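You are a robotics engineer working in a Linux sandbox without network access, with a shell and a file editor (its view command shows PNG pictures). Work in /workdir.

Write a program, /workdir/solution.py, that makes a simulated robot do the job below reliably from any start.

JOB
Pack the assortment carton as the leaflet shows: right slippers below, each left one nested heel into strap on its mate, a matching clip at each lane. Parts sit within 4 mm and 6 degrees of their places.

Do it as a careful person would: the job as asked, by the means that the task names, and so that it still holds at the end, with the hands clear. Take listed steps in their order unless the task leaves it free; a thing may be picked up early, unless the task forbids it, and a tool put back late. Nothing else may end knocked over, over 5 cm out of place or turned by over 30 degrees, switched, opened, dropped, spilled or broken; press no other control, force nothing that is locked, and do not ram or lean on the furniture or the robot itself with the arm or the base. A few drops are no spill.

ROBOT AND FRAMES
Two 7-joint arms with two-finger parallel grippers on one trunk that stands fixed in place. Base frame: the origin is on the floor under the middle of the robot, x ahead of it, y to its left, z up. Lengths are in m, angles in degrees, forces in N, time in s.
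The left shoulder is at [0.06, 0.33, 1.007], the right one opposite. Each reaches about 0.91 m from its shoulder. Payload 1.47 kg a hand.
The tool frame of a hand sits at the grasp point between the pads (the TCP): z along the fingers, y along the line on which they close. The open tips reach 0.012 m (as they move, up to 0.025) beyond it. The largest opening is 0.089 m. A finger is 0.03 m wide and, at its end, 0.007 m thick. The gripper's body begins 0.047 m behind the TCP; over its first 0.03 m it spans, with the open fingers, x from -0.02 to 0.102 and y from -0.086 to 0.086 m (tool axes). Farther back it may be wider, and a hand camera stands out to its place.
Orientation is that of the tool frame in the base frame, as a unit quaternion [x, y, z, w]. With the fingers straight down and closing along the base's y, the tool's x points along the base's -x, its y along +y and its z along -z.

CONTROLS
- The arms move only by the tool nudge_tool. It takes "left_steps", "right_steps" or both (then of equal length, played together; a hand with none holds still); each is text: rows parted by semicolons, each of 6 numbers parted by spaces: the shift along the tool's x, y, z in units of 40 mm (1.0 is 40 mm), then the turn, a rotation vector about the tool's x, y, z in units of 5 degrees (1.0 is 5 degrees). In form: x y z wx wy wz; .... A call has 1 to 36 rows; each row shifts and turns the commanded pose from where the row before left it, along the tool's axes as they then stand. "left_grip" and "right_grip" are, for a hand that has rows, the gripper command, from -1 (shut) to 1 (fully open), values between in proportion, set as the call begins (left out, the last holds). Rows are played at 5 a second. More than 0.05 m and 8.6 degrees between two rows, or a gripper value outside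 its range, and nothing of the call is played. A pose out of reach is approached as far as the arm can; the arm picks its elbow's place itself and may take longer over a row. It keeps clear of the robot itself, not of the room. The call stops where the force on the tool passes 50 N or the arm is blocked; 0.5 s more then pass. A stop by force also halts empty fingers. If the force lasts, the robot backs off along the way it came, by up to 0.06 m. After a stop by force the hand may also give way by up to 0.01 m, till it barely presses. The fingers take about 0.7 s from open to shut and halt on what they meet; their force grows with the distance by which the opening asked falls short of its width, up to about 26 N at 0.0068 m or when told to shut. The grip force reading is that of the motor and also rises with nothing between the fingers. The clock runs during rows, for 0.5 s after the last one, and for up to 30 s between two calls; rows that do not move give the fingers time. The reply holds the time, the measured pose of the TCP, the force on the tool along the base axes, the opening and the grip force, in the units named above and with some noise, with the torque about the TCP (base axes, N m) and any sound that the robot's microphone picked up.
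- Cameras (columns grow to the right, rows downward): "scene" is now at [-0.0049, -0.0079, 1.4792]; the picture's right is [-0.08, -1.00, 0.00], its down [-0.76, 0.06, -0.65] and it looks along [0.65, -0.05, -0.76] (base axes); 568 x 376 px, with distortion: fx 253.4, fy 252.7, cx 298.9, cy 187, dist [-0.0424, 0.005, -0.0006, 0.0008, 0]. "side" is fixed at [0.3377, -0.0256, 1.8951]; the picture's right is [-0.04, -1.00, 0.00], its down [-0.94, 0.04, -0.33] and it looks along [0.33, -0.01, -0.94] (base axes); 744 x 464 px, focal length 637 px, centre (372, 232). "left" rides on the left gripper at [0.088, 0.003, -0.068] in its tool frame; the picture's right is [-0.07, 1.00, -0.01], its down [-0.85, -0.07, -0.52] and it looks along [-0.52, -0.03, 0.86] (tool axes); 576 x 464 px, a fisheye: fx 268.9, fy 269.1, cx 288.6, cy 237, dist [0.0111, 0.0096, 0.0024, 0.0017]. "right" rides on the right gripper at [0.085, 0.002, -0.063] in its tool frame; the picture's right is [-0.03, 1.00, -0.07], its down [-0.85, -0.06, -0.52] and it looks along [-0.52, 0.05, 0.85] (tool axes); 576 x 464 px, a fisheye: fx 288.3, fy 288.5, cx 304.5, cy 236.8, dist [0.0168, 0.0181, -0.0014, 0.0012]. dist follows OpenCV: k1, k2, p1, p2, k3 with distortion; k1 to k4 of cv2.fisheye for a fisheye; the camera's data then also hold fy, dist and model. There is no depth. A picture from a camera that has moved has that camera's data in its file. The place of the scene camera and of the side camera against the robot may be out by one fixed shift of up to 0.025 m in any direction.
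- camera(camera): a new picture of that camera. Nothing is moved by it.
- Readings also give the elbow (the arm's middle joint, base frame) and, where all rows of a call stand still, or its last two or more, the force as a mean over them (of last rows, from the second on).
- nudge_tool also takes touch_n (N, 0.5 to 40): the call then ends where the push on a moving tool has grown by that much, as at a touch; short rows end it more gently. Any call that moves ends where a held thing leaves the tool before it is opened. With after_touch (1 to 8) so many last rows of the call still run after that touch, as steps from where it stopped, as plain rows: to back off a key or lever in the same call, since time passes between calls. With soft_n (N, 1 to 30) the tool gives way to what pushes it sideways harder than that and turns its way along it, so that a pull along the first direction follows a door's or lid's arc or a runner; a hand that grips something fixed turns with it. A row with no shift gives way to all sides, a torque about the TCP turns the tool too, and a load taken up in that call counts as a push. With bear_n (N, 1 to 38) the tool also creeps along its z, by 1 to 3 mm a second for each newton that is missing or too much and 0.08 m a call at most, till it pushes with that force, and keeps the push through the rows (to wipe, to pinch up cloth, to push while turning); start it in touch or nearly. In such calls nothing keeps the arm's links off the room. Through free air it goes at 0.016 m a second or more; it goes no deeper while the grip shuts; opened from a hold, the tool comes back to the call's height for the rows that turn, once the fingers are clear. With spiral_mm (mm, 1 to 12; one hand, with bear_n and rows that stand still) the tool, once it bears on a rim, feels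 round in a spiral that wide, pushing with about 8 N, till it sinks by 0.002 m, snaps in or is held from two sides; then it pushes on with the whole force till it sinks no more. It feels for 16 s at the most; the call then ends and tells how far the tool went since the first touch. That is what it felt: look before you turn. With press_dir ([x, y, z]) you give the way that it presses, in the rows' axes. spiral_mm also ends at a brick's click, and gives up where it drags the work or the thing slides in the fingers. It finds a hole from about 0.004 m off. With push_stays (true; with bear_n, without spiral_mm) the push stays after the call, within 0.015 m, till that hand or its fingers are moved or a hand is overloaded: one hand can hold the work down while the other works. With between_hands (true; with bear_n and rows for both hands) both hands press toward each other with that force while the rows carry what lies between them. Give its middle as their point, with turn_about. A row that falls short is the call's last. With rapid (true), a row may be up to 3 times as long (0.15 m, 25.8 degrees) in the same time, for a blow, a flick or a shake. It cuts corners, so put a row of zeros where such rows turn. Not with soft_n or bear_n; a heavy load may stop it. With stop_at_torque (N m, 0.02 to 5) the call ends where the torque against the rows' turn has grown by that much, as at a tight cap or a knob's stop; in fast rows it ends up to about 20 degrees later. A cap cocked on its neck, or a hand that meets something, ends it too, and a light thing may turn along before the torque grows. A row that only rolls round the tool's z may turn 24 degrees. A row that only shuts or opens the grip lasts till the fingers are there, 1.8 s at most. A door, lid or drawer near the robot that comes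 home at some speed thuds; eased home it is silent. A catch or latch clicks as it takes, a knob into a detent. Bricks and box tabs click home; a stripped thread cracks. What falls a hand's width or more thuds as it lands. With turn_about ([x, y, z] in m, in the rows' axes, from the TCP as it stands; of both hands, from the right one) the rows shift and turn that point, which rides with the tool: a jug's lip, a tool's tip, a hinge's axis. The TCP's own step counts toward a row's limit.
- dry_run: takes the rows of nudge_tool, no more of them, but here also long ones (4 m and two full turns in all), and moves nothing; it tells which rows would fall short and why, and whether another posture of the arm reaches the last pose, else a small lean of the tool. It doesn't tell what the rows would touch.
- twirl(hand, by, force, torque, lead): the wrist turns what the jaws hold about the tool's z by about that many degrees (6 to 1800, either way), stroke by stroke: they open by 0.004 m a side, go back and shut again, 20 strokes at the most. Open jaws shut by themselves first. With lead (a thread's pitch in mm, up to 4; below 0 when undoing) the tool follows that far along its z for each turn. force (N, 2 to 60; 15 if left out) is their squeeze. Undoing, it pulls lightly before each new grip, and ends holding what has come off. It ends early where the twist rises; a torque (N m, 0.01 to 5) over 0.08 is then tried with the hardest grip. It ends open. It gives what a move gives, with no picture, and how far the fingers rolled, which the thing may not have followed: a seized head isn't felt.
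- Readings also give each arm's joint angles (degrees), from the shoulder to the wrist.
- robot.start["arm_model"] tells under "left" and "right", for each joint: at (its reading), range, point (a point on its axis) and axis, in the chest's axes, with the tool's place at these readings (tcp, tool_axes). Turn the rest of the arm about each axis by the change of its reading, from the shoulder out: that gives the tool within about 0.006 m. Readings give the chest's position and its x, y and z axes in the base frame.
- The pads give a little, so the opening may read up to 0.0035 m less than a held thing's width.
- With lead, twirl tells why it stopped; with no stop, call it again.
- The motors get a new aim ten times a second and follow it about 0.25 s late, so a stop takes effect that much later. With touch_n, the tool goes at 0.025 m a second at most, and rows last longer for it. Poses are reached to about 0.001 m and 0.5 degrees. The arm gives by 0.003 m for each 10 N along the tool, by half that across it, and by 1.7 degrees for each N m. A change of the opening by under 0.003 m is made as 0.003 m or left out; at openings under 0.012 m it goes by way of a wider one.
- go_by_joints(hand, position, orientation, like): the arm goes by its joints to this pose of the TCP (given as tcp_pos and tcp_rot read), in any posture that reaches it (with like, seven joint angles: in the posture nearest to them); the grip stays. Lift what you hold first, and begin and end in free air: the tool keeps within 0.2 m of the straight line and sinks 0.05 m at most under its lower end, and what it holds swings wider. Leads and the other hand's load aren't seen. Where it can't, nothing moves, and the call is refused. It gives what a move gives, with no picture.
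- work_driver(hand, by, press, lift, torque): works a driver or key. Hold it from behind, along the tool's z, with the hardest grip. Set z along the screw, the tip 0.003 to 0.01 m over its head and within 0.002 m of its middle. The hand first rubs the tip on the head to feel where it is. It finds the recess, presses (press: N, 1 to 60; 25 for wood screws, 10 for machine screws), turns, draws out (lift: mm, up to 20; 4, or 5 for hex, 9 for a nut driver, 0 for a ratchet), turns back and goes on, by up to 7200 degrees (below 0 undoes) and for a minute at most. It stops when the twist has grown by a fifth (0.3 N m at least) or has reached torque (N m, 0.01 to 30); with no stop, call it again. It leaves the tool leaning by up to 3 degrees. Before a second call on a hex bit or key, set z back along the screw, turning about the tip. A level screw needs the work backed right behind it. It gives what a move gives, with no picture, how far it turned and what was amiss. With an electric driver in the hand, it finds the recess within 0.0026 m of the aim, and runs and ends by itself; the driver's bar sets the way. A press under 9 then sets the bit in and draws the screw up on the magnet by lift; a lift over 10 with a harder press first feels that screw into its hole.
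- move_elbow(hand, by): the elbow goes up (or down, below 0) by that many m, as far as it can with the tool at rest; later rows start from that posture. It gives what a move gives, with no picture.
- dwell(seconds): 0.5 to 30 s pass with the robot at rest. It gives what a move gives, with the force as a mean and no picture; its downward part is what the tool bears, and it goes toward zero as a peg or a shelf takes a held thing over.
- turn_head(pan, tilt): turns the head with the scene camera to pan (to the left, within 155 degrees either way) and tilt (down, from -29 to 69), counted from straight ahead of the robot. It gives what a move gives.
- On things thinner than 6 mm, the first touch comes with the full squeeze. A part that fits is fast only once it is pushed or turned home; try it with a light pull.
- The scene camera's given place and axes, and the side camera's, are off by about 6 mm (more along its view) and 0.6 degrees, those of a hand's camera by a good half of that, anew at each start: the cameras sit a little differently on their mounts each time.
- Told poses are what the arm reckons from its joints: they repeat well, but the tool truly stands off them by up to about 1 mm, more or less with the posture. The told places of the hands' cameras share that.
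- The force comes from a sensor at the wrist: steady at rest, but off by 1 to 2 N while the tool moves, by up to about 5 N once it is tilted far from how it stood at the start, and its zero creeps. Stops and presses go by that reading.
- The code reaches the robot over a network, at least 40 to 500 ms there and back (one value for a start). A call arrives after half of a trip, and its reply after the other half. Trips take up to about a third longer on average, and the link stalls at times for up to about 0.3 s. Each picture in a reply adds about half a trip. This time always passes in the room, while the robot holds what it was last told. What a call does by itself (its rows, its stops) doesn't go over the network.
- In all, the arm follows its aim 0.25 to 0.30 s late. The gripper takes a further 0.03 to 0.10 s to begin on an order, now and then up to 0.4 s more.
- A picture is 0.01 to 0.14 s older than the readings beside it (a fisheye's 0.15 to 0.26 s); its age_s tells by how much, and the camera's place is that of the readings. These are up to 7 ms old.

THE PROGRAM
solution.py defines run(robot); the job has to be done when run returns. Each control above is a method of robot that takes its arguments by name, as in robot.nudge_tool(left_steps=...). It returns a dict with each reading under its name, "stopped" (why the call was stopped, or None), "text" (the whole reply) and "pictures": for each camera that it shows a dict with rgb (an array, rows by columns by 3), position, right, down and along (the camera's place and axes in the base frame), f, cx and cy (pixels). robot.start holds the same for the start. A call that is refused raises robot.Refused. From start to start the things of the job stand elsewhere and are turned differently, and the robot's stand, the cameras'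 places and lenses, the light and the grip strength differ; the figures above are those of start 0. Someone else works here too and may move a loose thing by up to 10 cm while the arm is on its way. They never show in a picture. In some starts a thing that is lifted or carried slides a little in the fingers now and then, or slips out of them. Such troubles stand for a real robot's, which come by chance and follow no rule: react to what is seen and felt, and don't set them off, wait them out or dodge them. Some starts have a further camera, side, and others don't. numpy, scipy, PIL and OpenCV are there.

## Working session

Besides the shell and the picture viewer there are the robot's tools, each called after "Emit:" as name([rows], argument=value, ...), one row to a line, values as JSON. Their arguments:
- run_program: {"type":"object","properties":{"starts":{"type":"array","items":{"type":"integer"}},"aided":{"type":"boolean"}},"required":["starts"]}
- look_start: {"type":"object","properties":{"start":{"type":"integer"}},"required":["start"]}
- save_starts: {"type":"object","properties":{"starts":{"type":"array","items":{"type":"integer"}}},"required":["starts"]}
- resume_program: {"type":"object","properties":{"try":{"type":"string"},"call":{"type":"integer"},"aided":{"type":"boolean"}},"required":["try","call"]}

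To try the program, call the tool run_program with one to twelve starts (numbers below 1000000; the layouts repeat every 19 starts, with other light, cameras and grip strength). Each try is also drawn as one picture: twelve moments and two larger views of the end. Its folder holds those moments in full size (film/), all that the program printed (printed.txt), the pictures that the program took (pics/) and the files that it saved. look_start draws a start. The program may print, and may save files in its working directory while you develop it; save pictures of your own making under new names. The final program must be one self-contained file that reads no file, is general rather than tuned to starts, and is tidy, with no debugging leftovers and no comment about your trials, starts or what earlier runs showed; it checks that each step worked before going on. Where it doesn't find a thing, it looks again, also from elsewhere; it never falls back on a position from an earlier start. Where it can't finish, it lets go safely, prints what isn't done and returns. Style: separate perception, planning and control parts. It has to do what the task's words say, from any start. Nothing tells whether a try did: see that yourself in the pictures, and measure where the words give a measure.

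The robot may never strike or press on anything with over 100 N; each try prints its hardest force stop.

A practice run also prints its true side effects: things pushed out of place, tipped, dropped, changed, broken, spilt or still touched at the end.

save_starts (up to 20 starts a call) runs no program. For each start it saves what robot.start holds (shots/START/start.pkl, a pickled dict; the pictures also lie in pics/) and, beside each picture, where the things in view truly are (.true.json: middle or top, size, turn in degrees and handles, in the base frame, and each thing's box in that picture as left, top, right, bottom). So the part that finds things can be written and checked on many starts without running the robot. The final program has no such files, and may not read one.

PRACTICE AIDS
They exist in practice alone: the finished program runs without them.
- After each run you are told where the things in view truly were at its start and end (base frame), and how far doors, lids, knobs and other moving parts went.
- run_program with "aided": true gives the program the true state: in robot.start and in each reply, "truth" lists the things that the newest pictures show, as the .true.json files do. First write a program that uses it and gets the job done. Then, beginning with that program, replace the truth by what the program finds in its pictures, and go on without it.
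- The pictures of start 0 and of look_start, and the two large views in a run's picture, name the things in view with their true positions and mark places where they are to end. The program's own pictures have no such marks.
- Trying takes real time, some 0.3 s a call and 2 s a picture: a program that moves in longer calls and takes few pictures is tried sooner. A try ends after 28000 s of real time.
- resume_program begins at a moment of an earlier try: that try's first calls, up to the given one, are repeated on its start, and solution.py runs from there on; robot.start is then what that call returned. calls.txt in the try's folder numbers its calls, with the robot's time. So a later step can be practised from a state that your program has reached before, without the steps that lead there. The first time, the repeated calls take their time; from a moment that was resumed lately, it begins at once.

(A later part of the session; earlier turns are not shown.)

```bash
cd /workdir && ls runs/030_start116 runs/030_start116/film | head -40; ls runs/030_start116/pics | sed -n 40,60p; cat dev/show.py; cat src/40_plan.py
```

```text
runs/030_start116:
calls.txt
film
film.png
log.txt
pics
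printed.txt
solution.py
state.pkl
views.pkl

runs/030_start116/film:
00_0s.png
01_25s.png
02_59s.png
03_95s.png
04_145s.png
05_200s.png
06_270s.png
07_355s.png
08_476s.png
09_689s.png
10_865s.png
11_1011s.png
049_right.png
051_right.json
051_right.png
054_right.json
054_right.png
056_right.json
056_right.png
058_right.json
058_right.png
063_left.json
063_left.png
066_left.json
066_left.png
068_left.json
068_left.png
070_left.json
070_left.png
074_right.json
074_right.png
085_right.json
085_right.png
"""python dev/show.py 024_start107 141 143 [k=scale] : views by call number with the known things drawn"""
import sys; sys.path.insert(0,'/workdir/dev')
from data import *
run=sys.argv[1]; V=views_of(run); ims=[]; opt=dict(a.split('=') for a in sys.argv[2:] if '=' in a)
for n in (int(a) for a in sys.argv[2:] if '=' not in a):
    n=max(k for k in V if k<=n); v=V[n]; im=bgr(v)
    if opt.get('d'):
        b=bench_of(run,n)
        for t in b.parts: draw(im,v,t,screens=b.boxes(t))
    cv2.putText(im,str(n),(5,20),0,0.6,(0,255,255),2); ims.append(im)
save(ims,int(opt.get('c',2)),float(opt.get('k',1)))


# ======================================================================================================
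# Planning
# ======================================================================================================

SLIPPER_OFFSET = 32.8  # from the carton's middle, along the lane
CLIP_SLOT = 16.0
MOST_LEAN = 66  # of a hand, off the vertical
NEATLY, WELL_ENOUGH, AS_ASKED, ROUGHLY = (2.3, 3.5), (3.2, 5), (4, 6), (14, 14)  # tolerances: distance and angle


class Place:
    """Where a part belongs, in the carton's frame."""

    def __init__(self, name, shape, lane, point, yaw):
        self.name, self.shape, self.lane = name, shape, lane
        self.point, self.yaw = vec(*point), yaw

    def pose(self, bench, offset=(0, 0, 0), yaw=0):
        return bench.carton.pose @ Pose((self.point + offset) * bench.scale, yaw=self.yaw + yaw)

    def takes(self, part):
        return part.shape is self.shape and part.lane == self.lane

    def error(self, bench, part):
        """How far the part is from this place, and by what angle it is turned."""
        wanted = part.moved(self.pose(bench))
        angle = min(angle_of(wanted.pose.R.T @ part.pose.R @ turn(Z * yaw)) for yaw in (0, part.shape.period))
        return np.linalg.norm(part.middle - wanted.middle), angle

    def holds(self, bench, part, tolerance):
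        return self.takes(part) and np.all(np.less(self.error(bench, part), tolerance))

    def filled(self, bench, tolerance):
        return any(self.holds(bench, part, tolerance) for part in bench.parts)


def packing_list():
    """The leaflet's steps, in their order. Lanes count from the left."""
    end, wall = CARTON_SIZE[0] / 2 - WALL - END_PIECE_SIZE[1] / 2, (WALL - CARTON_SIZE[0]) / 2
    ends = [Place(f'{name} end piece', END_PIECE, None, (k * end, 0, FLOOR), -90 * k)
            for name, k in (('far', 1), ('near', -1))]
    dividers = [Place(f'{name} divider', DIVIDER, None, (0, k * LANE_PITCH, FLOOR), 0)
                for name, k in (('right', -1), ('middle', 0), ('left', 1))]
    rights, lefts, clips = [], [], []
    for lane in range(4):
        y, label = (1.5 - lane) * LANE_PITCH, f'of lane {lane + 1}'
        rights.append(Place(f'right slipper {label}', RIGHT_SLIPPER, lane, (SLIPPER_OFFSET, y, FLOOR), -90))
        lefts.append(Place(f'left slipper {label}', LEFT_SLIPPER, lane, (-SLIPPER_OFFSET, y, NEST), 90))
        clips.append(Place(f'clip {label}', CLIP, lane, (wall, y, CARTON_SIZE[2] - CLIP_SLOT), 90))
    return ends + dividers + rights + lefts + clips


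class Reach:
    """What one arm can reach."""

    def __init__(self, sign):
        self.shoulder = vec(60, 330 * sign, 1007)

    def azimuth(self, point):
        return bearing(point - self.shoulder)

    def outward(self, point):
        return unit((point - self.shoulder) * (1, 1, 0))

    def slack(self, pose):
        """How much farther the arm could stretch with its TCP at this pose."""
        wrist = (pose((0, 0, -247)) - self.shoulder) @ pose.R
        return 649 - np.hypot(wrist[2], np.hypot(*wrist[:2]) - 76)

    def twist(self, pose):
        """How far the hand's camera side is turned from pointing away from the shoulder."""
        return wrap(heading_and_lean(pose.R)[0] - self.azimuth(pose.p))

    def cramped(self, pose):
        """Whether, with the elbow up, the arm would be folded too far, or the wrist straight or at its stop."""
        fingers, forearm = pose.R[:, 2], self.outward(pose.p)
        for _ in range(2):
            wrist = pose((0, 0, -247)) - 76 * unit(forearm - fingers * (forearm @ fingers)) - self.shoulder
            length, side = np.linalg.norm(wrist), toward(bearing(wrist) + 90)
            forearm = turn(side * (12.8 + arccos((351 ** 2 + length ** 2 - 298 ** 2) / (702 * length)))) @ unit(wrist)
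        bend = 90 - arccos(fingers @ turn(side * 90) @ forearm)
        return length < 330 or bend < 5 or abs(bearing(forearm @ pose.R)) > 165

    def covers(self, pose, slack=6):
        return (self.slack(pose) > slack and pose.tilt > 180 - MOST_LEAN and abs(self.twist(pose)) < 142
                and not self.cramped(pose))

    def strain(self, pose):
        return max(0, abs(self.twist(pose)) - 90) / 10 + max(0, 20 - self.slack(pose)) / 4

    def eased(self, pose):
        """The pose, leaning outward by a few degrees if the arm can't quite reach it."""
        for _ in range(12):
            if self.slack(pose) > 3:
                break
            pose = pose.turned(np.cross(self.outward(pose.p), Z) / 2)
        return pose

    def nearest(self, pose):
        """The pose, drawn toward the shoulder as far as is needed."""
        for _ in range(150):
            if self.slack(pose) > 4:
                break
            pose = pose.shifted(-2 * self.outward(pose.p))
        return pose


Grasp = collections.namedtuple('Grasp', 'local lean entry width shut cost')
Grasp.__doc__ = """A way to hold a part: the hand's pose in the part's frame, and the openings at which the fingers
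enter, touch and hold."""

Span = collections.namedtuple('Span', 'middle floor entry width shut')
STRAP_SPAN = Span(STRAP_MIDDLE, FOOTBED - 1, 62, 52, 40.5)  # from the strap's rear edge to its front edge
TOE_SPAN = Span(39, 1.5, 86, 76.5, 63)                      # from the strap's rear edge to the toe

SLIPPER_PINCHES = ((X, (0, 12, 9), 60, 50), (X, (0, -52, 9), 50, 40), (X, (0, 48, 9), 56, 46),
                   (Z, (0, -50, 8.5), 17, 9), (Z, (0, 18, 21), 42, 31))
PINCHES = {  # the line along which the fingers close, the point between them, where they touch and hold
    END_PIECE: [(Z, (along, 0, 23), 46, 0) for along in (0, -45, 45, -95, 95, -125, 125)],
    DIVIDER: [(Z, (along, 0, 28.5), 57, 0) for along in (0, -45, 45, -85, 85, -110, 110)],
    RIGHT_SLIPPER: SLIPPER_PINCHES,
    LEFT_SLIPPER: SLIPPER_PINCHES,
    CLIP: ((X, (0, 0, 20.5), 32, 0), (X, (0, 0, 6), 32, 0), (Y, (0, 0, 12.5), 10, 0), (Z, (0, 0, 12.5), 25, 0))}


def plate_grasps(part):
    """Across the thickness of an end piece, a divider or a clip, leaning along its length."""
    _, width, height = part.shape.size * part.scale
    for heading, lean in itertools.product((0, 180), range(0, 31 if part.shape is END_PIECE else 51, 5)):
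        rise = 15 * sin(lean)
        if part.shape is END_PIECE:
            options = [(along, height - depth, lean + abs(along) + 28 - depth)
                       for along in (0, -25, 25) for depth in (28, 23, 18)]
        elif part.shape is DIVIDER:
            options = [(along + 5, height - depth, abs(lean - 20) - along + 25 - depth)
                       for along in (0, -20, -40) for depth in (25, 20)]
        else:
            options = [(rise * 0.6 - back, max(height - depth, 4 + rise), lean + 2 * (15 - depth + back))
                       for depth in (15, 10) for back in (0, 8)]
        for along, level, cost in options:
            local = Pose(yaw=heading) @ at_tips(vec(along, 0, level), hand_rotation(0, (lean, 0)), width)
            yield Grasp(local, lean, max(width + 9, 15), width, 0, cost)


def lengthwise_grasp(part, span, heading, lean, pitch, skew=0, inset=11):
    """Along a slipper, leaning sideways.

    The strap is soft and slopes: it takes a moderate squeeze, by fingers that are pitched toward the heel.
    """
    middle, floor, entry, width, shut = vec(*span) * part.scale
    slant = -1 if part.shape is RIGHT_SLIPPER else 1
    R = turn(Z * (slant + skew)) @ turn(-X * pitch) @ turn(Z * heading) @ hand_rotation(0, (lean, 0))
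    tips = vec(inset * min(1, lean / 25) * cos(heading), middle - 0.15 * pitch,
               floor + 15 * sin(lean) + entry / 2 * abs(sin(pitch)))
    cost = lean + (13 - pitch) ** 2 / 4 + abs(skew) - inset + 11
    return Grasp(at_tips(tips, R, width - 4), lean, min(entry + 0.9 * abs(skew), WIDE), width, shut, cost)


def grasps_for(part, span=STRAP_SPAN, pitches=(13, 10, 7)):
    if part.shape in SLIPPERS:
        return [lengthwise_grasp(part, span, *way) for way in itertools.product((0, 180), range(0, 46, 5), pitches)]
    return list(plate_grasps(part))


def pinches_for(bench, part):
    """Grasps from all sides that are open to a hand, however the part lies."""
    play = 12 if part.shape in SLIPPERS else 8
    floor = bench.table + FLOOR * (bench.area_of(part) == 0) + min(1, part.shape.size.min() / 2 - 1.4)
    asides = (0, 7, -7, 11, -11, 13.5, -13.5) if part.shape is CLIP else (0,)
    for (axis, point, width, shut), angle, sign, aside in itertools.product(
            PINCHES[part.shape], range(0, 360, 15), (-1, 1), asides):
        fingers = turn(axis * angle) @ np.roll(axis, 1)
        R = np.c_[np.cross(sign * axis, fingers), sign * axis, fingers]
        slopes, tips, width = part.pose.R[2] @ R, vec(*point) * part.scale + aside * R[:, 0], width * part.scale
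        lean = arccos(-slopes[2])
        if lean < MOST_LEAN:
            room = (part.pose(tips)[2] - abs(slopes[:2]) @ (15, width / 2 + 10) - floor) / cos(lean)
            for depth in {min(room, most) for most in (8, 3) if room > -1}:
                local = at_tips(tips + depth * fingers, R, width)
                hand = (part.pose @ local)(hand_points(round(width + play)))
                if min(box.distance(hand).min() for box in part.boxes()) > 0:
                    cost = lean / 2 + abs(aside) + 2 * (8 - depth) + np.hypot(*point[:2]) / 5
                    yield Grasp(local, lean, width + play, width, shut * part.scale, cost)


@functools.lru_cache
def hand_points(opening):
    """Points all through the hand, its camera and the wrist, in the tool's frame."""
    points, others = [], [Box(Pose(), (32, -25, -110), (104, 25, -46)), Box(Pose(), (-42, -42, -240), (42, 42, -130))]
    for box in hand_boxes(Pose(), opening) + others:
        axes = [np.linspace(a, b, min(8, int((b - a) / 5) + 2)) for a, b in zip(box.low, box.high)]
        points.append(box.pose(list(itertools.product(*axes))))
    return np.concatenate(points)


def clearance(bench, hand, opening, *but):
    """The gap between the hand and whatever is nearest, leaving out the things named."""
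    points = hand(hand_points(round(opening)))
    gaps = [points[:, 2].min() - bench.table, bench.leaflet.distance(points).min()]
    low = points[points[:, 2] < bench.table + 125]
    near = [box for box in bench.boxes(*but) + bench.fixtures if box.distance(hand.p) < 220]
    return min(gaps + [box.distance(low).min(initial=99) for box in near])


def clear_grasps(bench, part, grasps, least_gap=0):
    return [grasp for grasp in grasps if clearance(bench, part.pose @ grasp.local, grasp.entry, part) > least_gap]


def hand_cost(bench, arm, hand, opening, part):
    """How awkward it is for the arm to have its hand at this pose."""
    gap = clearance(bench, hand, opening, part) if arm.reach.covers(hand) else -np.inf
    if gap < -3:
        return np.inf
    failures = sum(np.linalg.norm(pose.p - hand.p) < 4 and angle_of(pose.R.T @ hand.R) < 7 for pose in bench.blocked)
    return arm.reach.strain(hand) + 15 * max(0, 3 - gap) + 40 * max(0, -gap) + 40 * failures


Carry = collections.namedtuple('Carry', 'cost arm grasp goal onward', defaults=[None])


def best_carry(bench, arms, part, grasps, goals, lift=75, start=None, limit=np.inf):
    """The best way for an arm to take the part to one of the goals, or None.

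    A goal is a cost and a pose in the carton's frame. The part is taken where it is, or else at `start`.
    """
    best, goals = None, sorted(goals, key=lambda goal: goal[0])
    for arm, grasp in sorted(itertools.product(arms, grasps), key=lambda way: way[1].cost):
        if not goals or grasp.cost + goals[0][0] >= limit:
            break
        taking = grasp.cost + hand_cost(bench, arm, (start or part.pose) @ grasp.local, grasp.entry, part)
        for cost, goal in goals:
            if taking + cost >= limit:
                break
            hand = bench.carton.pose @ goal @ grasp.local
            if arm.reach.covers(hand.shifted(Z * lift), 4):
                total = taking + cost + hand_cost(bench, arm, hand, grasp.entry, part)
                if total < limit:
                    best, limit = Carry(total, arm, grasp, goal), total
    return best


def toe_up(pose, angle):
    """A slipper's pose, tipped about its heel."""
    return pose.turned(pose.R[:, 0] * angle, pose(-Y * 70))


def landings(place, scale):
    """The poses at which the hand may let go of the part for this place; the rest of the way it is pushed."""
    def pose(x, yaw=0):
        return Pose(vec(x, *place.point[1:]) * scale, yaw=place.yaw + yaw)
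    if place.shape is END_PIECE:
        return [(abs(place.point[0] - x) / 5 + (abs(place.yaw + skew) > 90), pose(x, skew))
                for x in range(-55, 40, 15) for skew in (-25, 25)]
    if place.shape is RIGHT_SLIPPER:
        return [(cost + angle, toe_up(pose(x), angle)) for cost, x in ((0, -20), (2, -30), (6, -38))
                for angle in (0, 4, 8)]
    return [(0, pose(place.point[0], yaw)) for yaw in range(0, 360, place.shape.period)]


def seats(bench, part, place):
    """The goal for a part that is nearly in its place. A right slipper is only brought in line with it."""
    yaw = part.shape.period * round(wrap(part.pose.yaw - place.pose(bench).yaw) / part.shape.period)
    along = min(0, (bench.local(part.pose.p) - place.point)[0]) * (part.shape is RIGHT_SLIPPER)
    return [(0, bench.carton.pose.inverse @ place.pose(bench, (along, 0, 0), yaw))]


def in_line(bench, part, place):
    """Whether the part stands on the carton's floor, turned as it should be and off its place only lengthwise."""
    _, aside, above = bench.local(part.pose.p) - place.point
    return abs(aside) < 12 and abs(above) < 4 and place.error(bench, part)[1] < 15


def wants_pull(bench, part, place):
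    """Whether a right slipper is too far along its lane for a push to steer it into its place."""
    along, aside, _ = bench.local(part.pose.p) - place.point
    only_short = along < 0 and abs(aside) < 1.5 and place.error(bench, part)[1] < 3
    return part.shape is RIGHT_SLIPPER and in_line(bench, part, place) and along > -25 and not only_short


def wants_push(bench, part, place):
    """Whether a push along the carton is what the part needs."""
    steerable = abs(bench.local(part.pose.p) - place.point)[1] < 6.5 and place.error(bench, part)[1] < 8.5
    return in_line(bench, part, place) and (part.shape is END_PIECE or part.shape is RIGHT_SLIPPER and steerable)


def sole_gap(bench, part, pose, others):
    """The gap between a slipper's sole at this pose and the other things."""
    rim = pose(part.shape.plan[0][::3] * (1, 1, 0.2) * bench.scale)
    sole = np.concatenate([rim * (1 - t) + rim.mean(0) * t for t in (0, 0.4, 0.8)])
    return min([box.distance(sole).min() for other in others if other is not part for box in other.boxes()], default=99)


def resting_places(bench, part):
    """Where a slipper can wait for another grip: across the tops of two dividers."""
    goals, slippers = [], [other for other in bench.parts if other.shape in SLIPPERS and not bench.area_of(other)]
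    for x, side, yaw, skew in itertools.product((-60, -25, 5, 25), (-1, 1), (0, 180), (0, -20, 20)):
        centre = vec(x, side * LANE_PITCH / 2, FLOOR + DIVIDER_SIZE[2]) * bench.scale
        goal = Pose(centre, yaw=yaw + skew) @ Pose(-6 * Y)
        if sole_gap(bench, part, bench.carton.pose @ goal, slippers) > 5:
            goals.append((abs(skew) / 2 + (x + 60) / 20, goal))
    return goals


def direct_carry(bench, arms, part, place, start=None):
    """Only a nearly upright hand has room to lay a slipper into its lane."""
    grasps = [grasp for grasp in grasps_for(part) if grasp.lean <= 15 or part.shape not in SLIPPERS]
    limit = 50 if part.shape in SLIPPERS else np.inf
    return best_carry(bench, arms, part, grasps, landings(place, bench.scale), start=start, limit=limit)


def staging_carry(bench, arms, part, place):
    """Lays a slipper where it can be taken anew for a direct carry."""
    rests = []
    for cost, goal in resting_places(bench, part):
        onward = direct_carry(bench, arms, part, place, bench.carton.pose @ goal)
        if onward:
            rests.append((cost + 2 * onward.cost, goal))
    by_strap = [grasp._replace(cost=1.5 * grasp.cost) for grasp in grasps_for(part)]
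    return best_carry(bench, arms, part, grasps_for(part, TOE_SPAN) + by_strap, rests)


def free_spots(bench, part):
    """A few spots on the table that have room round them and lie well within reach, each with its cost."""
    spots = np.array([spot + by for spot in bench.spots for by in around(25)])
    room = np.min([box.distance(spots + Z * 8) for box in bench.boxes(part) + bench.fixtures], axis=0)
    costs = np.maximum(0, 100 - room) / 2 + abs(bench.local(spots)[:, 0] + 40) / 5
    for _ in range(4):
        best = np.argmin(costs)
        yield costs[best], spots[best]
        costs = costs + 1000 * (np.linalg.norm(spots - spots[best], axis=1) < 60)


def righting_carry(bench, arms, part, least_gap):
    """Takes a part that lies awkwardly to a free spot, and leaves it as nearly upright as the grasp allows."""
    tips = [(150, 90 * X)]
    if part.shape in SLIPPERS:
        tips = [(25, 20 * X), (60, 40 * X), (110, 60 * X), (30, 25 * Y), (70, 50 * Y), (200, 90 * Y)]
    tips = [(0, np.eye(3)), (300, part.pose.R)] + [(cost, turn(sign * tip)) for cost, tip in tips for sign in (-1, 1)]
    goals, boxes = [], bench.boxes(part) + bench.fixtures
    for (spot_cost, spot), yaw, (cost, tip) in itertools.product(free_spots(bench, part), range(0, 360, 30), tips):
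        tipped = part.moved(Pose(R=turn(Z * yaw) @ tip))
        laid = part.moved(tipped.pose.shifted(spot - np.r_[tipped.middle[:2], tipped.lowest]))
        if min(box.distance(laid.spine).min() for box in boxes) > np.median(part.shape.size) / 2 + 8:
            top_away = 40 * laid.pose.R[0, 2] * (part.shape is CLIP)
            unchanged = max(0, 90 - angle_of(laid.pose.R.T @ part.pose.R)) * (cost >= 150)
            goals.append((spot_cost + cost + top_away + unchanged, bench.carton.pose.inverse @ laid.pose))
    grasps = [*pinches_for(bench, part), *grasps_for(part), *grasps_for(part, TOE_SPAN) * (part.shape in SLIPPERS)]
    return best_carry(bench, arms, part, clear_grasps(bench, part, grasps, least_gap), goals, 60)


def press_points(part):
    """Points on top of the part by which it can be drawn along."""
    if part.shape in SLIPPERS and part.pose.tilt < 30:
        return [part.at(0, y, FOOTBED) for y in (-50, -18, 62)] + [part.at(*STRAP[1][3])]
    plumbs = part.spine[np.s_[30:31] if part.shape is CLIP else np.s_[::15], None] + np.outer(range(40, -1, -1), Z)
    return [plumb[np.argmin(np.maximum(0, np.min([box.distance(plumb) for box in part.boxes()], axis=0)))]
            for plumb in plumbs]


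def presses_for(part):
    """Ways to set a corner of the shut fingers on the part, best low down."""
    for point, heading, lean in itertools.product(press_points(part), range(-90, 91, 15), (0, 20, 35, 45, 55, 62)):
        R = turn(Z * heading) @ hand_rotation(0, (lean, 0))
        hand = at_tips(point + Z + R[:, 0] * 15 * (lean > 0), R, 0)
        cost = lean / 2 + abs(heading) / 10 + (point[2] - part.lowest) + np.linalg.norm(point - part.middle) / 10
        yield Grasp(part.pose.inverse @ hand, lean, 0, 0, 0, cost)


def awkwardness(bench, arms, part, grasps, pose):
    """The mean cost of the first few grasps that would be open with the part at this pose."""
    costs = (grasp.cost + hand_cost(bench, arm, pose @ grasp.local, grasp.entry, part)
             for grasp in grasps for arm in arms)
    return np.mean([*itertools.islice((cost for cost in costs if cost < 120), 4), 300, 300, 300, 300][:4])


def raking_carry(bench, arms, part, grasps):
    """Shut fingers press on a part that is hemmed in or far off, and draw it to where these grasps are open."""
    boxes, grasps, goals = bench.boxes(part) + bench.fixtures, sorted(grasps, key=lambda grasp: grasp.cost), []
    half = np.median(part.shape.size) / 2

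    def gaps(thing):
        return np.minimum([box.distance(thing.spine).min() for box in boxes], half)
    for length, way, swing in itertools.product((15, 35, 60, 90), range(0, 360, 30), (0, -25, 25)):
        stages = [part.moved(part.pose.turned(Z * swing * share, part.middle).shifted(length * share * toward(way)))
                  for share in (0.25, 0.5, 0.75, 1)]
        crowding, end = np.max(gaps(part) - np.min([gaps(stage) for stage in stages], axis=0)), stages[-1]
        if crowding < 20 and (not bench.area_of(part) or bench.on_table(end.middle)):
            room = min(box.distance(end.spine).min() for box in bench.boxes(part)) - half
            cost = (awkwardness(bench, arms, part, grasps, end.pose) * (1.4 - min(room, 30) / 75) + 4 * crowding
                    + abs(swing) + length / 10 + abs(bench.local(end.middle)[0] + 20) / 3)
            goals.append((cost, bench.carton.pose.inverse @ end.pose))
    return best_carry(bench, arms, part, list(presses_for(part)), goals, 0)


def hands_apart(*grasps):
    """Whether two hands can hold a part at once with these grasps."""
    return all(box.distance(a.local(hand_points(round(a.entry)))).min() > 18
               for a, b in itertools.permutations(grasps) for box in hand_boxes(b.local, b.entry))


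def handover_carry(bench, arms, part, place):
    """One hand takes a lying plate by its edges and holds out its top to the other, which takes it by its faces."""
    best, pinches = None, clear_grasps(bench, part, pinches_for(bench, part))
    for (giver, taker), yaw, roll in itertools.product(itertools.permutations(arms), range(0, 360, 15), (-45, 45)):
        pose = Pose((610, 0, bench.table + 130), turn(Z * yaw) @ turn(X * roll))
        onward = pose.R[1, 2] * taker.sign > 0.45 and direct_carry(bench, [taker], part, place, pose)
        if onward:
            grasps = [grasp for grasp in pinches if hands_apart(grasp, onward.grasp)]
            carry = best_carry(bench, [giver], part, grasps, [(onward.cost, bench.carton.pose.inverse @ pose)], 0,
                               limit=best.cost if best else np.inf)
            best = carry._replace(onward=onward) if carry else best
    return best
```

```bash
cd /workdir && python dev/show.py 030_start116 116 128 130 132 134 136 d=1 c=3 k=0.9
```

```text
(no output)
```

View /workdir/v/a.png

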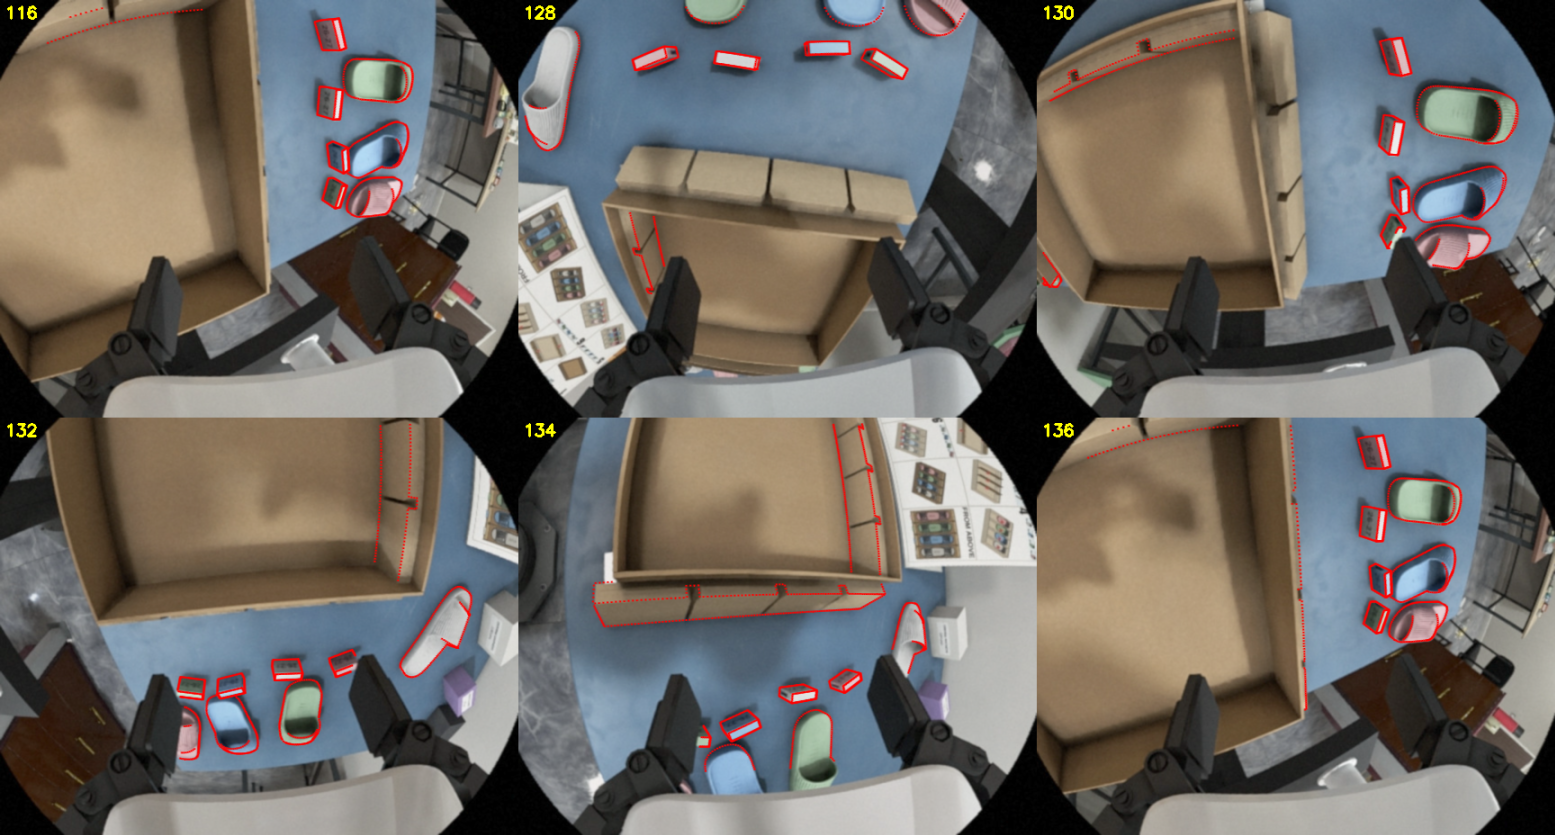

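```bash
cd /workdir && ./seg 030_start120 95 150 190 | grep -v "votes\|carton \|^0\." | head -50; echo; ./seg 030_start117 280 640 150 | grep -v "votes\|carton \|cands\|^0\." | head -90
```

```text
97|220 grip w15.1/28 [13 32 -19 108 15 42 -1] twist -10 slack 169
99|224 SABOTAGE piece [619 -221 867]
101|227 TROUBLE the part has slipped out of the fingers
101|227 == near end piece
107|241 track clip-pink 0.74 [-1.2 -0.5 0 ] t0 T[0.1 0.3 -0.1] y-1.3 t0
107|241 cands piece
115|276 cands piece
115|276 confirm piece 0.76 [-56 -70 52] [-0.3 -1 0.1] y28 T[0.4 0.2 -0.7] y-0.5 t87 None
115|276 == near end piece
115|276 carry right put_end_piece HANDOVER lean 3 w46 gcost 27 cost 49 [-87 118 130] 54 t45
117|308 track piece 0.79 [0.1 -0 -0.5] t87 T[0.3 0.3 -0.2] y-0.5 t87
120|316 grip w45.1/27 [-24 11 34 130 -4 43 -16] twist 17 slack 259
123|321 load piece w45.1/28 assumed T[1.2 0.2 -1.3] y-0.1 t46 own t45
125|328 track piece 0.83 [-3.7 0.5 0.4] t45 T[5.2 -0.5 -2 ] y-0.2 t46
128|338 grip w15.7/29 [156 -29 -124 128 17 -6 -135] twist -106 slack 255
133|352 TEXT left hand out of reach, approached as far as the arm can: row 13 (row 13: joint 1 at its end (1 is at the shoulder); short by 0.01 m and 5.0 degrees) [175 -73 -92 70 -75 81 -21]
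133|352 MISS it fell short [-24.9 -2.2 -41.9] [175 -73 -92 70 -75 81 -21]
133|352 TROUBLE the left hand did not get where it was sent
134|353 TEXT left hand out of reach, approached as far as the arm can: row 1 (row 1: joint 1 at its end (1 is at the shoulder); short by 0.012 m and 5.0 degrees) [175 -73 -93 70 -75 80 -22]
134|353 MISS it fell short [-24.7 -2.1 -53.7] [175 -73 -93 70 -75 80 -22]
134|353 TROUBLE again the left hand did not get where it was sent
135|354 TEXT left hand out of reach, approached as far as the arm can: row 1 (row 1: joint 1 at its end (1 is at the shoulder); short by 0.012 m and 5.0 degrees) [175 -73 -93 70 -75 80 -22]
135|354 MISS it fell short [-24.6 -2.1 -53.7] [175 -73 -93 70 -75 80 -22]
135|354 TROUBLE again the left hand did not get where it was sent
136|354 TEXT left hand out of reach, approached as far as the arm can: row 1 (row 1: joint 1 at its end (1 is at the shoulder); short by 0.012 m and 5.0 degrees) [175 -73 -93 70 -75 80 -22]
136|354 MISS it fell short [-24.6 -2.1 -53.7] [175 -73 -93 70 -75 80 -22]
136|354 TROUBLE again the left hand did not get where it was sent
136|354 == near end piece
139|364 EXTRA {'heard': 'thud'}
139|364 TEXT heard: thud [90 -75 -74 107 -67 89 -19]
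140|366 TROUBLE the part has slipped out of the fingers
140|366 == near end piece
149|387 cands piece

281|744 track divider 0.79 [0.9 0.7 -0 ] t0 T[0.6 -0.8 -0.2] y0.3 t0
281|744 at [0.9 0.7 -0 ] -0.1
281|744 == left divider
281|744 carry left put_divider HANDOVER lean 30 w56 gcost 37 cost 39 [-82 87 130] 6 t45
283|750 track divider 0.84 [0.5 0 -1.5] t89 T[-0.3 1 1.3] y0.4 t90
286|758 grip w56.1/24 [21 73 -10 44 -4 36 30] twist 21 slack 11
288|763 SABOTAGE divider [646 14 897]
290|766 TROUBLE the part has slipped out of the fingers
290|766 == left divider
327|906 track right-white 0.69 [-0.2 0.3 -0 ] t0 T[0.2 -1.6 0.1] y-0.0 t0
327|906 track left-pink 0.74 [0 -0.5 -0 ] t0 T[-0.5 0.1 0.1] y0.5 t0
327|906 track left-blue 0.71 [-0.1 -0.6 -0 ] t0 T[-0 -0.8 0.1] y0.2 t0
341|966 track right-blue 0.69 [0.1 0.6 -0 ] t0 T[0.1 -2 0.1] y0.6 t0
341|966 track left-pink 0.66 [-0.1 0.1 -0 ] t0 T[-0.4 -0 0.1] y0.5 t0
341|966 track left-blue 0.68 [0.2 0.2 -0 ] t0 T[-0.2 -1 0.1] y0.5 t0
364|1061 track right-white 0.70 [0.8 0.4 -0 ] t0 T[-0.6 -2 0.2] y0.1 t0
364|1061 track left-pink 0.69 [-0.9 -0.3 -0 ] t0 T[0.5 0.3 0.2] y0.7 t0
364|1061 track left-blue 0.72 [-0.8 -0.3 -0 ] t0 T[0.6 -0.7 0.2] y0.5 t0
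371|1089 track right-pink 0.65 [-0.3 0.4 0 ] t0 T[1.3 -2.2 0 ] y0.5 t0
371|1089 track left-green 0.58 [-0.2 0.5 0 ] t0 T[1.1 -2.4 0 ] y-0.0 t0
371|1089 track clip-blue 0.59 [-0.1 0.2 0 ] t0 T[-0.9 0.6 0.4] y0.4 t0
371|1089 track clip-green 0.61 [0.3 -0.2 -0 ] t0 T[0.6 0.1 0.4] y0.2 t0
371|1089 track clip-white 0.63 [0.5 0 0 ] t0 -
378|1122 track right-blue 0.68 [0.6 -0.4 0 ] t0 T[-0.5 -1.7 0.1] y1.0 t0
378|1122 track left-pink 0.70 [0.2 0.8 -0 ] t0 T[0.4 -0.5 0.2] y0.8 t0
378|1122 track left-blue 0.68 [0.2 0.7 -0 ] t0 T[0.4 -1.3 0.2] y0.6 t0
385|1150 track clip-pink 0.66 [-0.2 0.7 0 ] t0 T[-0.1 0.6 0.5] y0.2 t0
385|1150 track right-pink 0.65 [0.5 -1.5 0 ] t0 T[0.8 -0.7 0 ] y-0.1 t0
385|1150 track left-green 0.54 [0.6 -1.5 0 ] t0 T[0.5 -0.9 0 ] y-0.5 t0
385|1150 track clip-blue 0.68 [0.4 0.5 0 ] t0 T[-1.3 0.1 0.4] y-0.4 t0
385|1150 track clip-green 0.73 [-0.8 -0.6 0 ] t0 T[1.4 0.7 0.4] y-1.0 t0
392|1181 track right-pink 0.73 [-0.5 0.4 0 ] t0 T[1.3 -1.1 0 ] y0.2 t0
392|1181 track left-green 0.59 [-1 0.2 -0 ] t0 T[1.5 -1.1 0 ] y0.3 t0
392|1181 track left-white 0.69 [0.5 0.5 0 ] t0 T[-0.6 -1.5 0.1] y0.1 t0
398|1204 track right-pink 0.67 [-0.3 0.3 0 ] t0 T[1.5 -1.4 -0 ] y0.1 t0
398|1204 track right-green 0.67 [-0.1 0.5 0 ] t0 T[-0.9 -1.2 0 ] y-0.2 t0
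398|1204 track left-green 0.57 [0.1 0.4 0 ] t0 T[1.4 -1.5 -0 ] y-0.0 t0
398|1204 == left divider
411|1235 survey -1
right-pink 0.74 [611 -504 748] T[1.3 -2.1 0.1] y-0.0 t0
right-green 0.74 [810 -525 748] T[-1.3 -0.9 0.1] y-0.3 t0
left-green 0.68 [693 -499 748] T[1.2 -1.8 0.1] y-0.1 t0
clip-green 0.68 [610 -395 748] T[1.4 -0.3 0.4] y0.8 t0
clip-white 0.67 [493 -371 748] -
clip-blue 0.66 [692 -374 748] T[-1.2 1 0.4] y0.3 t0
clip-pink 0.66 [778 -412 748] T[-0.4 1.7 0.4] y0.7 t0
left-white 0.62 [512 -518 748] T[-0.7 -0.9 0.1] y0.0 t0
420|1256 survey 1
left-pink 0.79 [778 310 748] T[-0.2 -0.3 0.1] y0.7 t0
right-blue 0.73 [920 279 748] T[-0.1 -1.2 0.1] y0.7 t0
left-blue 0.70 [703 290 748] T[0.2 -1.2 0.1] y0.3 t0
right-white 0.68 [605 261 748] T[-0.1 -1.2 0.1] y0.2 t0
420|1256 == left divider
469|1458 track left-pink 0.72 [0.1 -0.5 -0 ] t0 T[-0.3 0.1 0.1] y0.3 t0
469|1458 track left-blue 0.69 [0 -0.6 -0 ] t0 T[0.2 -0.6 0.1] y0.2 t0
469|1458 track right-white 0.70 [-0.2 0.5 -0 ] t0 T[0.1 -1.6 0.1] y0.1 t0
475|1486 track left-pink 0.67 [0.3 0.3 -0 ] t0 T[-0.7 -0.2 0.1] y0.5 t0
475|1486 track right-blue 0.73 [-0.2 0.4 -0 ] t0 T[0.2 -1.7 0.1] y0.4 t0
475|1486 track left-blue 0.68 [0.5 0.6 -0 ] t0 T[-0.4 -1.2 0.1] y0.4 t0
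491|1551 track right-pink 0.65 [0.6 -1 0 ] t0 T[0.7 -1 0 ] y0.1 t0
491|1551 track left-green 0.52 [0.8 -0.8 0 ] t0 T[0.4 -1 0.1] y-0.2 t0
491|1551 track clip-green 0.72 [-0.1 -0.8 0 ] t0 T[1.6 0.5 0.4] y-0.3 t0
491|1551 track clip-blue 0.63 [0.1 0.8 0 ] t0 T[-1.3 0.3 0.4] y-0.7 t0
491|1551 track clip-pink 0.71 [-0.7 -1.4 3.1] t14 T[0.3 3.6 -1.8] y-0.7 t0
497|1580 track right-pink 0.62 [-0.9 1.1 0 ] t0 T[1.6 -2.1 0 ] y0.5 t0
497|1580 track left-green 0.52 [-0.9 1.2 0 ] t0 T[1.3 -2.2 0 ] y-0.0 t0
497|1580 track clip-green 0.65 [1.4 0.1 0 ] t0 T[0.1 0.4 0.4] y0.2 t0
497|1580 track clip-white 0.66 [-0.2 0.8 0 ] t0 -
497|1580 track clip-blue 0.59 [-0.9 -0.1 0 ] t0 T[-0.4 0.4 0.4] y0.4 t0
504|1611 track left-pink 0.74 [-0.8 -0.2 -0 ] t0 T[0.2 -0 0.2] y0.7 t0
504|1611 track left-blue 0.73 [-0.6 -0.4 -0 ] t0 T[0.3 -0.8 0.2] y0.5 t0
504|1611 track right-white 0.74 [0.5 0.1 -0 ] t0 T[-0.4 -1.8 0.1] y0.1 t0
510|1638 track left-pink 0.72 [0.1 0.7 -0 ] t0 T[0.1 -0.7 0.2] y0.7 t0
510|1638 track right-blue 0.71 [0.5 -0.2 -0 ] t0 T[-0.3 -1.4 0.1] y0.8 t0
510|1638 track left-blue 0.69 [-0.1 0.7 -0 ] t0 T[0.4 -1.5 0.2] y0.6 t0
517|1667 track right-pink 0.74 [0.1 -1.1 -0 ] t0 T[1.5 -1.1 0 ] y-0.1 t0
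517|1667 track left-green 0.60 [-0.3 -1.2 -0 ] t0 T[1.6 -1 0.1] y-0.3 t0
517|1667 track left-white 0.66 [-0.2 0.5 -0 ] t0 T[-0.5 -1.5 0.1] y0.3 t0
523|1691 track right-pink 0.69 [-0.3 0.4 0 ] t0 T[1.8 -1.5 0 ] y0.2 t0
523|1691 track right-green 0.71 [0 0.1 0 ] t0 T[-1.3 -1 0.1] y-0.2 t0
523|1691 track left-green 0.62 [0 0.6 0 ] t0 T[1.6 -1.5 0 ] y-0.2 t0
523|1691 == left divider
534|1718 survey -1
clip-pink 0.77 [778 -411 748] T[-0.6 1.3 0.4] y0.1 t0
left-green 0.73 [693 -499 748] T[1.2 -2.1 0.1] y-0.2 t0
clip-green 0.72 [610 -395 748] T[1.3 -0.2 0.4] y-0.5 t0
right-green 0.70 [810 -525 748] T[-1.2 -1 0.1] y-0.2 t0
clip-blue 0.70 [692 -374 748] T[-1.1 0.7 0.5] y-0.2 t0
left-white 0.69 [512 -518 748] T[-0.5 -0.8 0.1] y0.1 t0
right-pink 0.68 [611 -504 748] T[1.3 -1.9 0.1] y-0.1 t0
```

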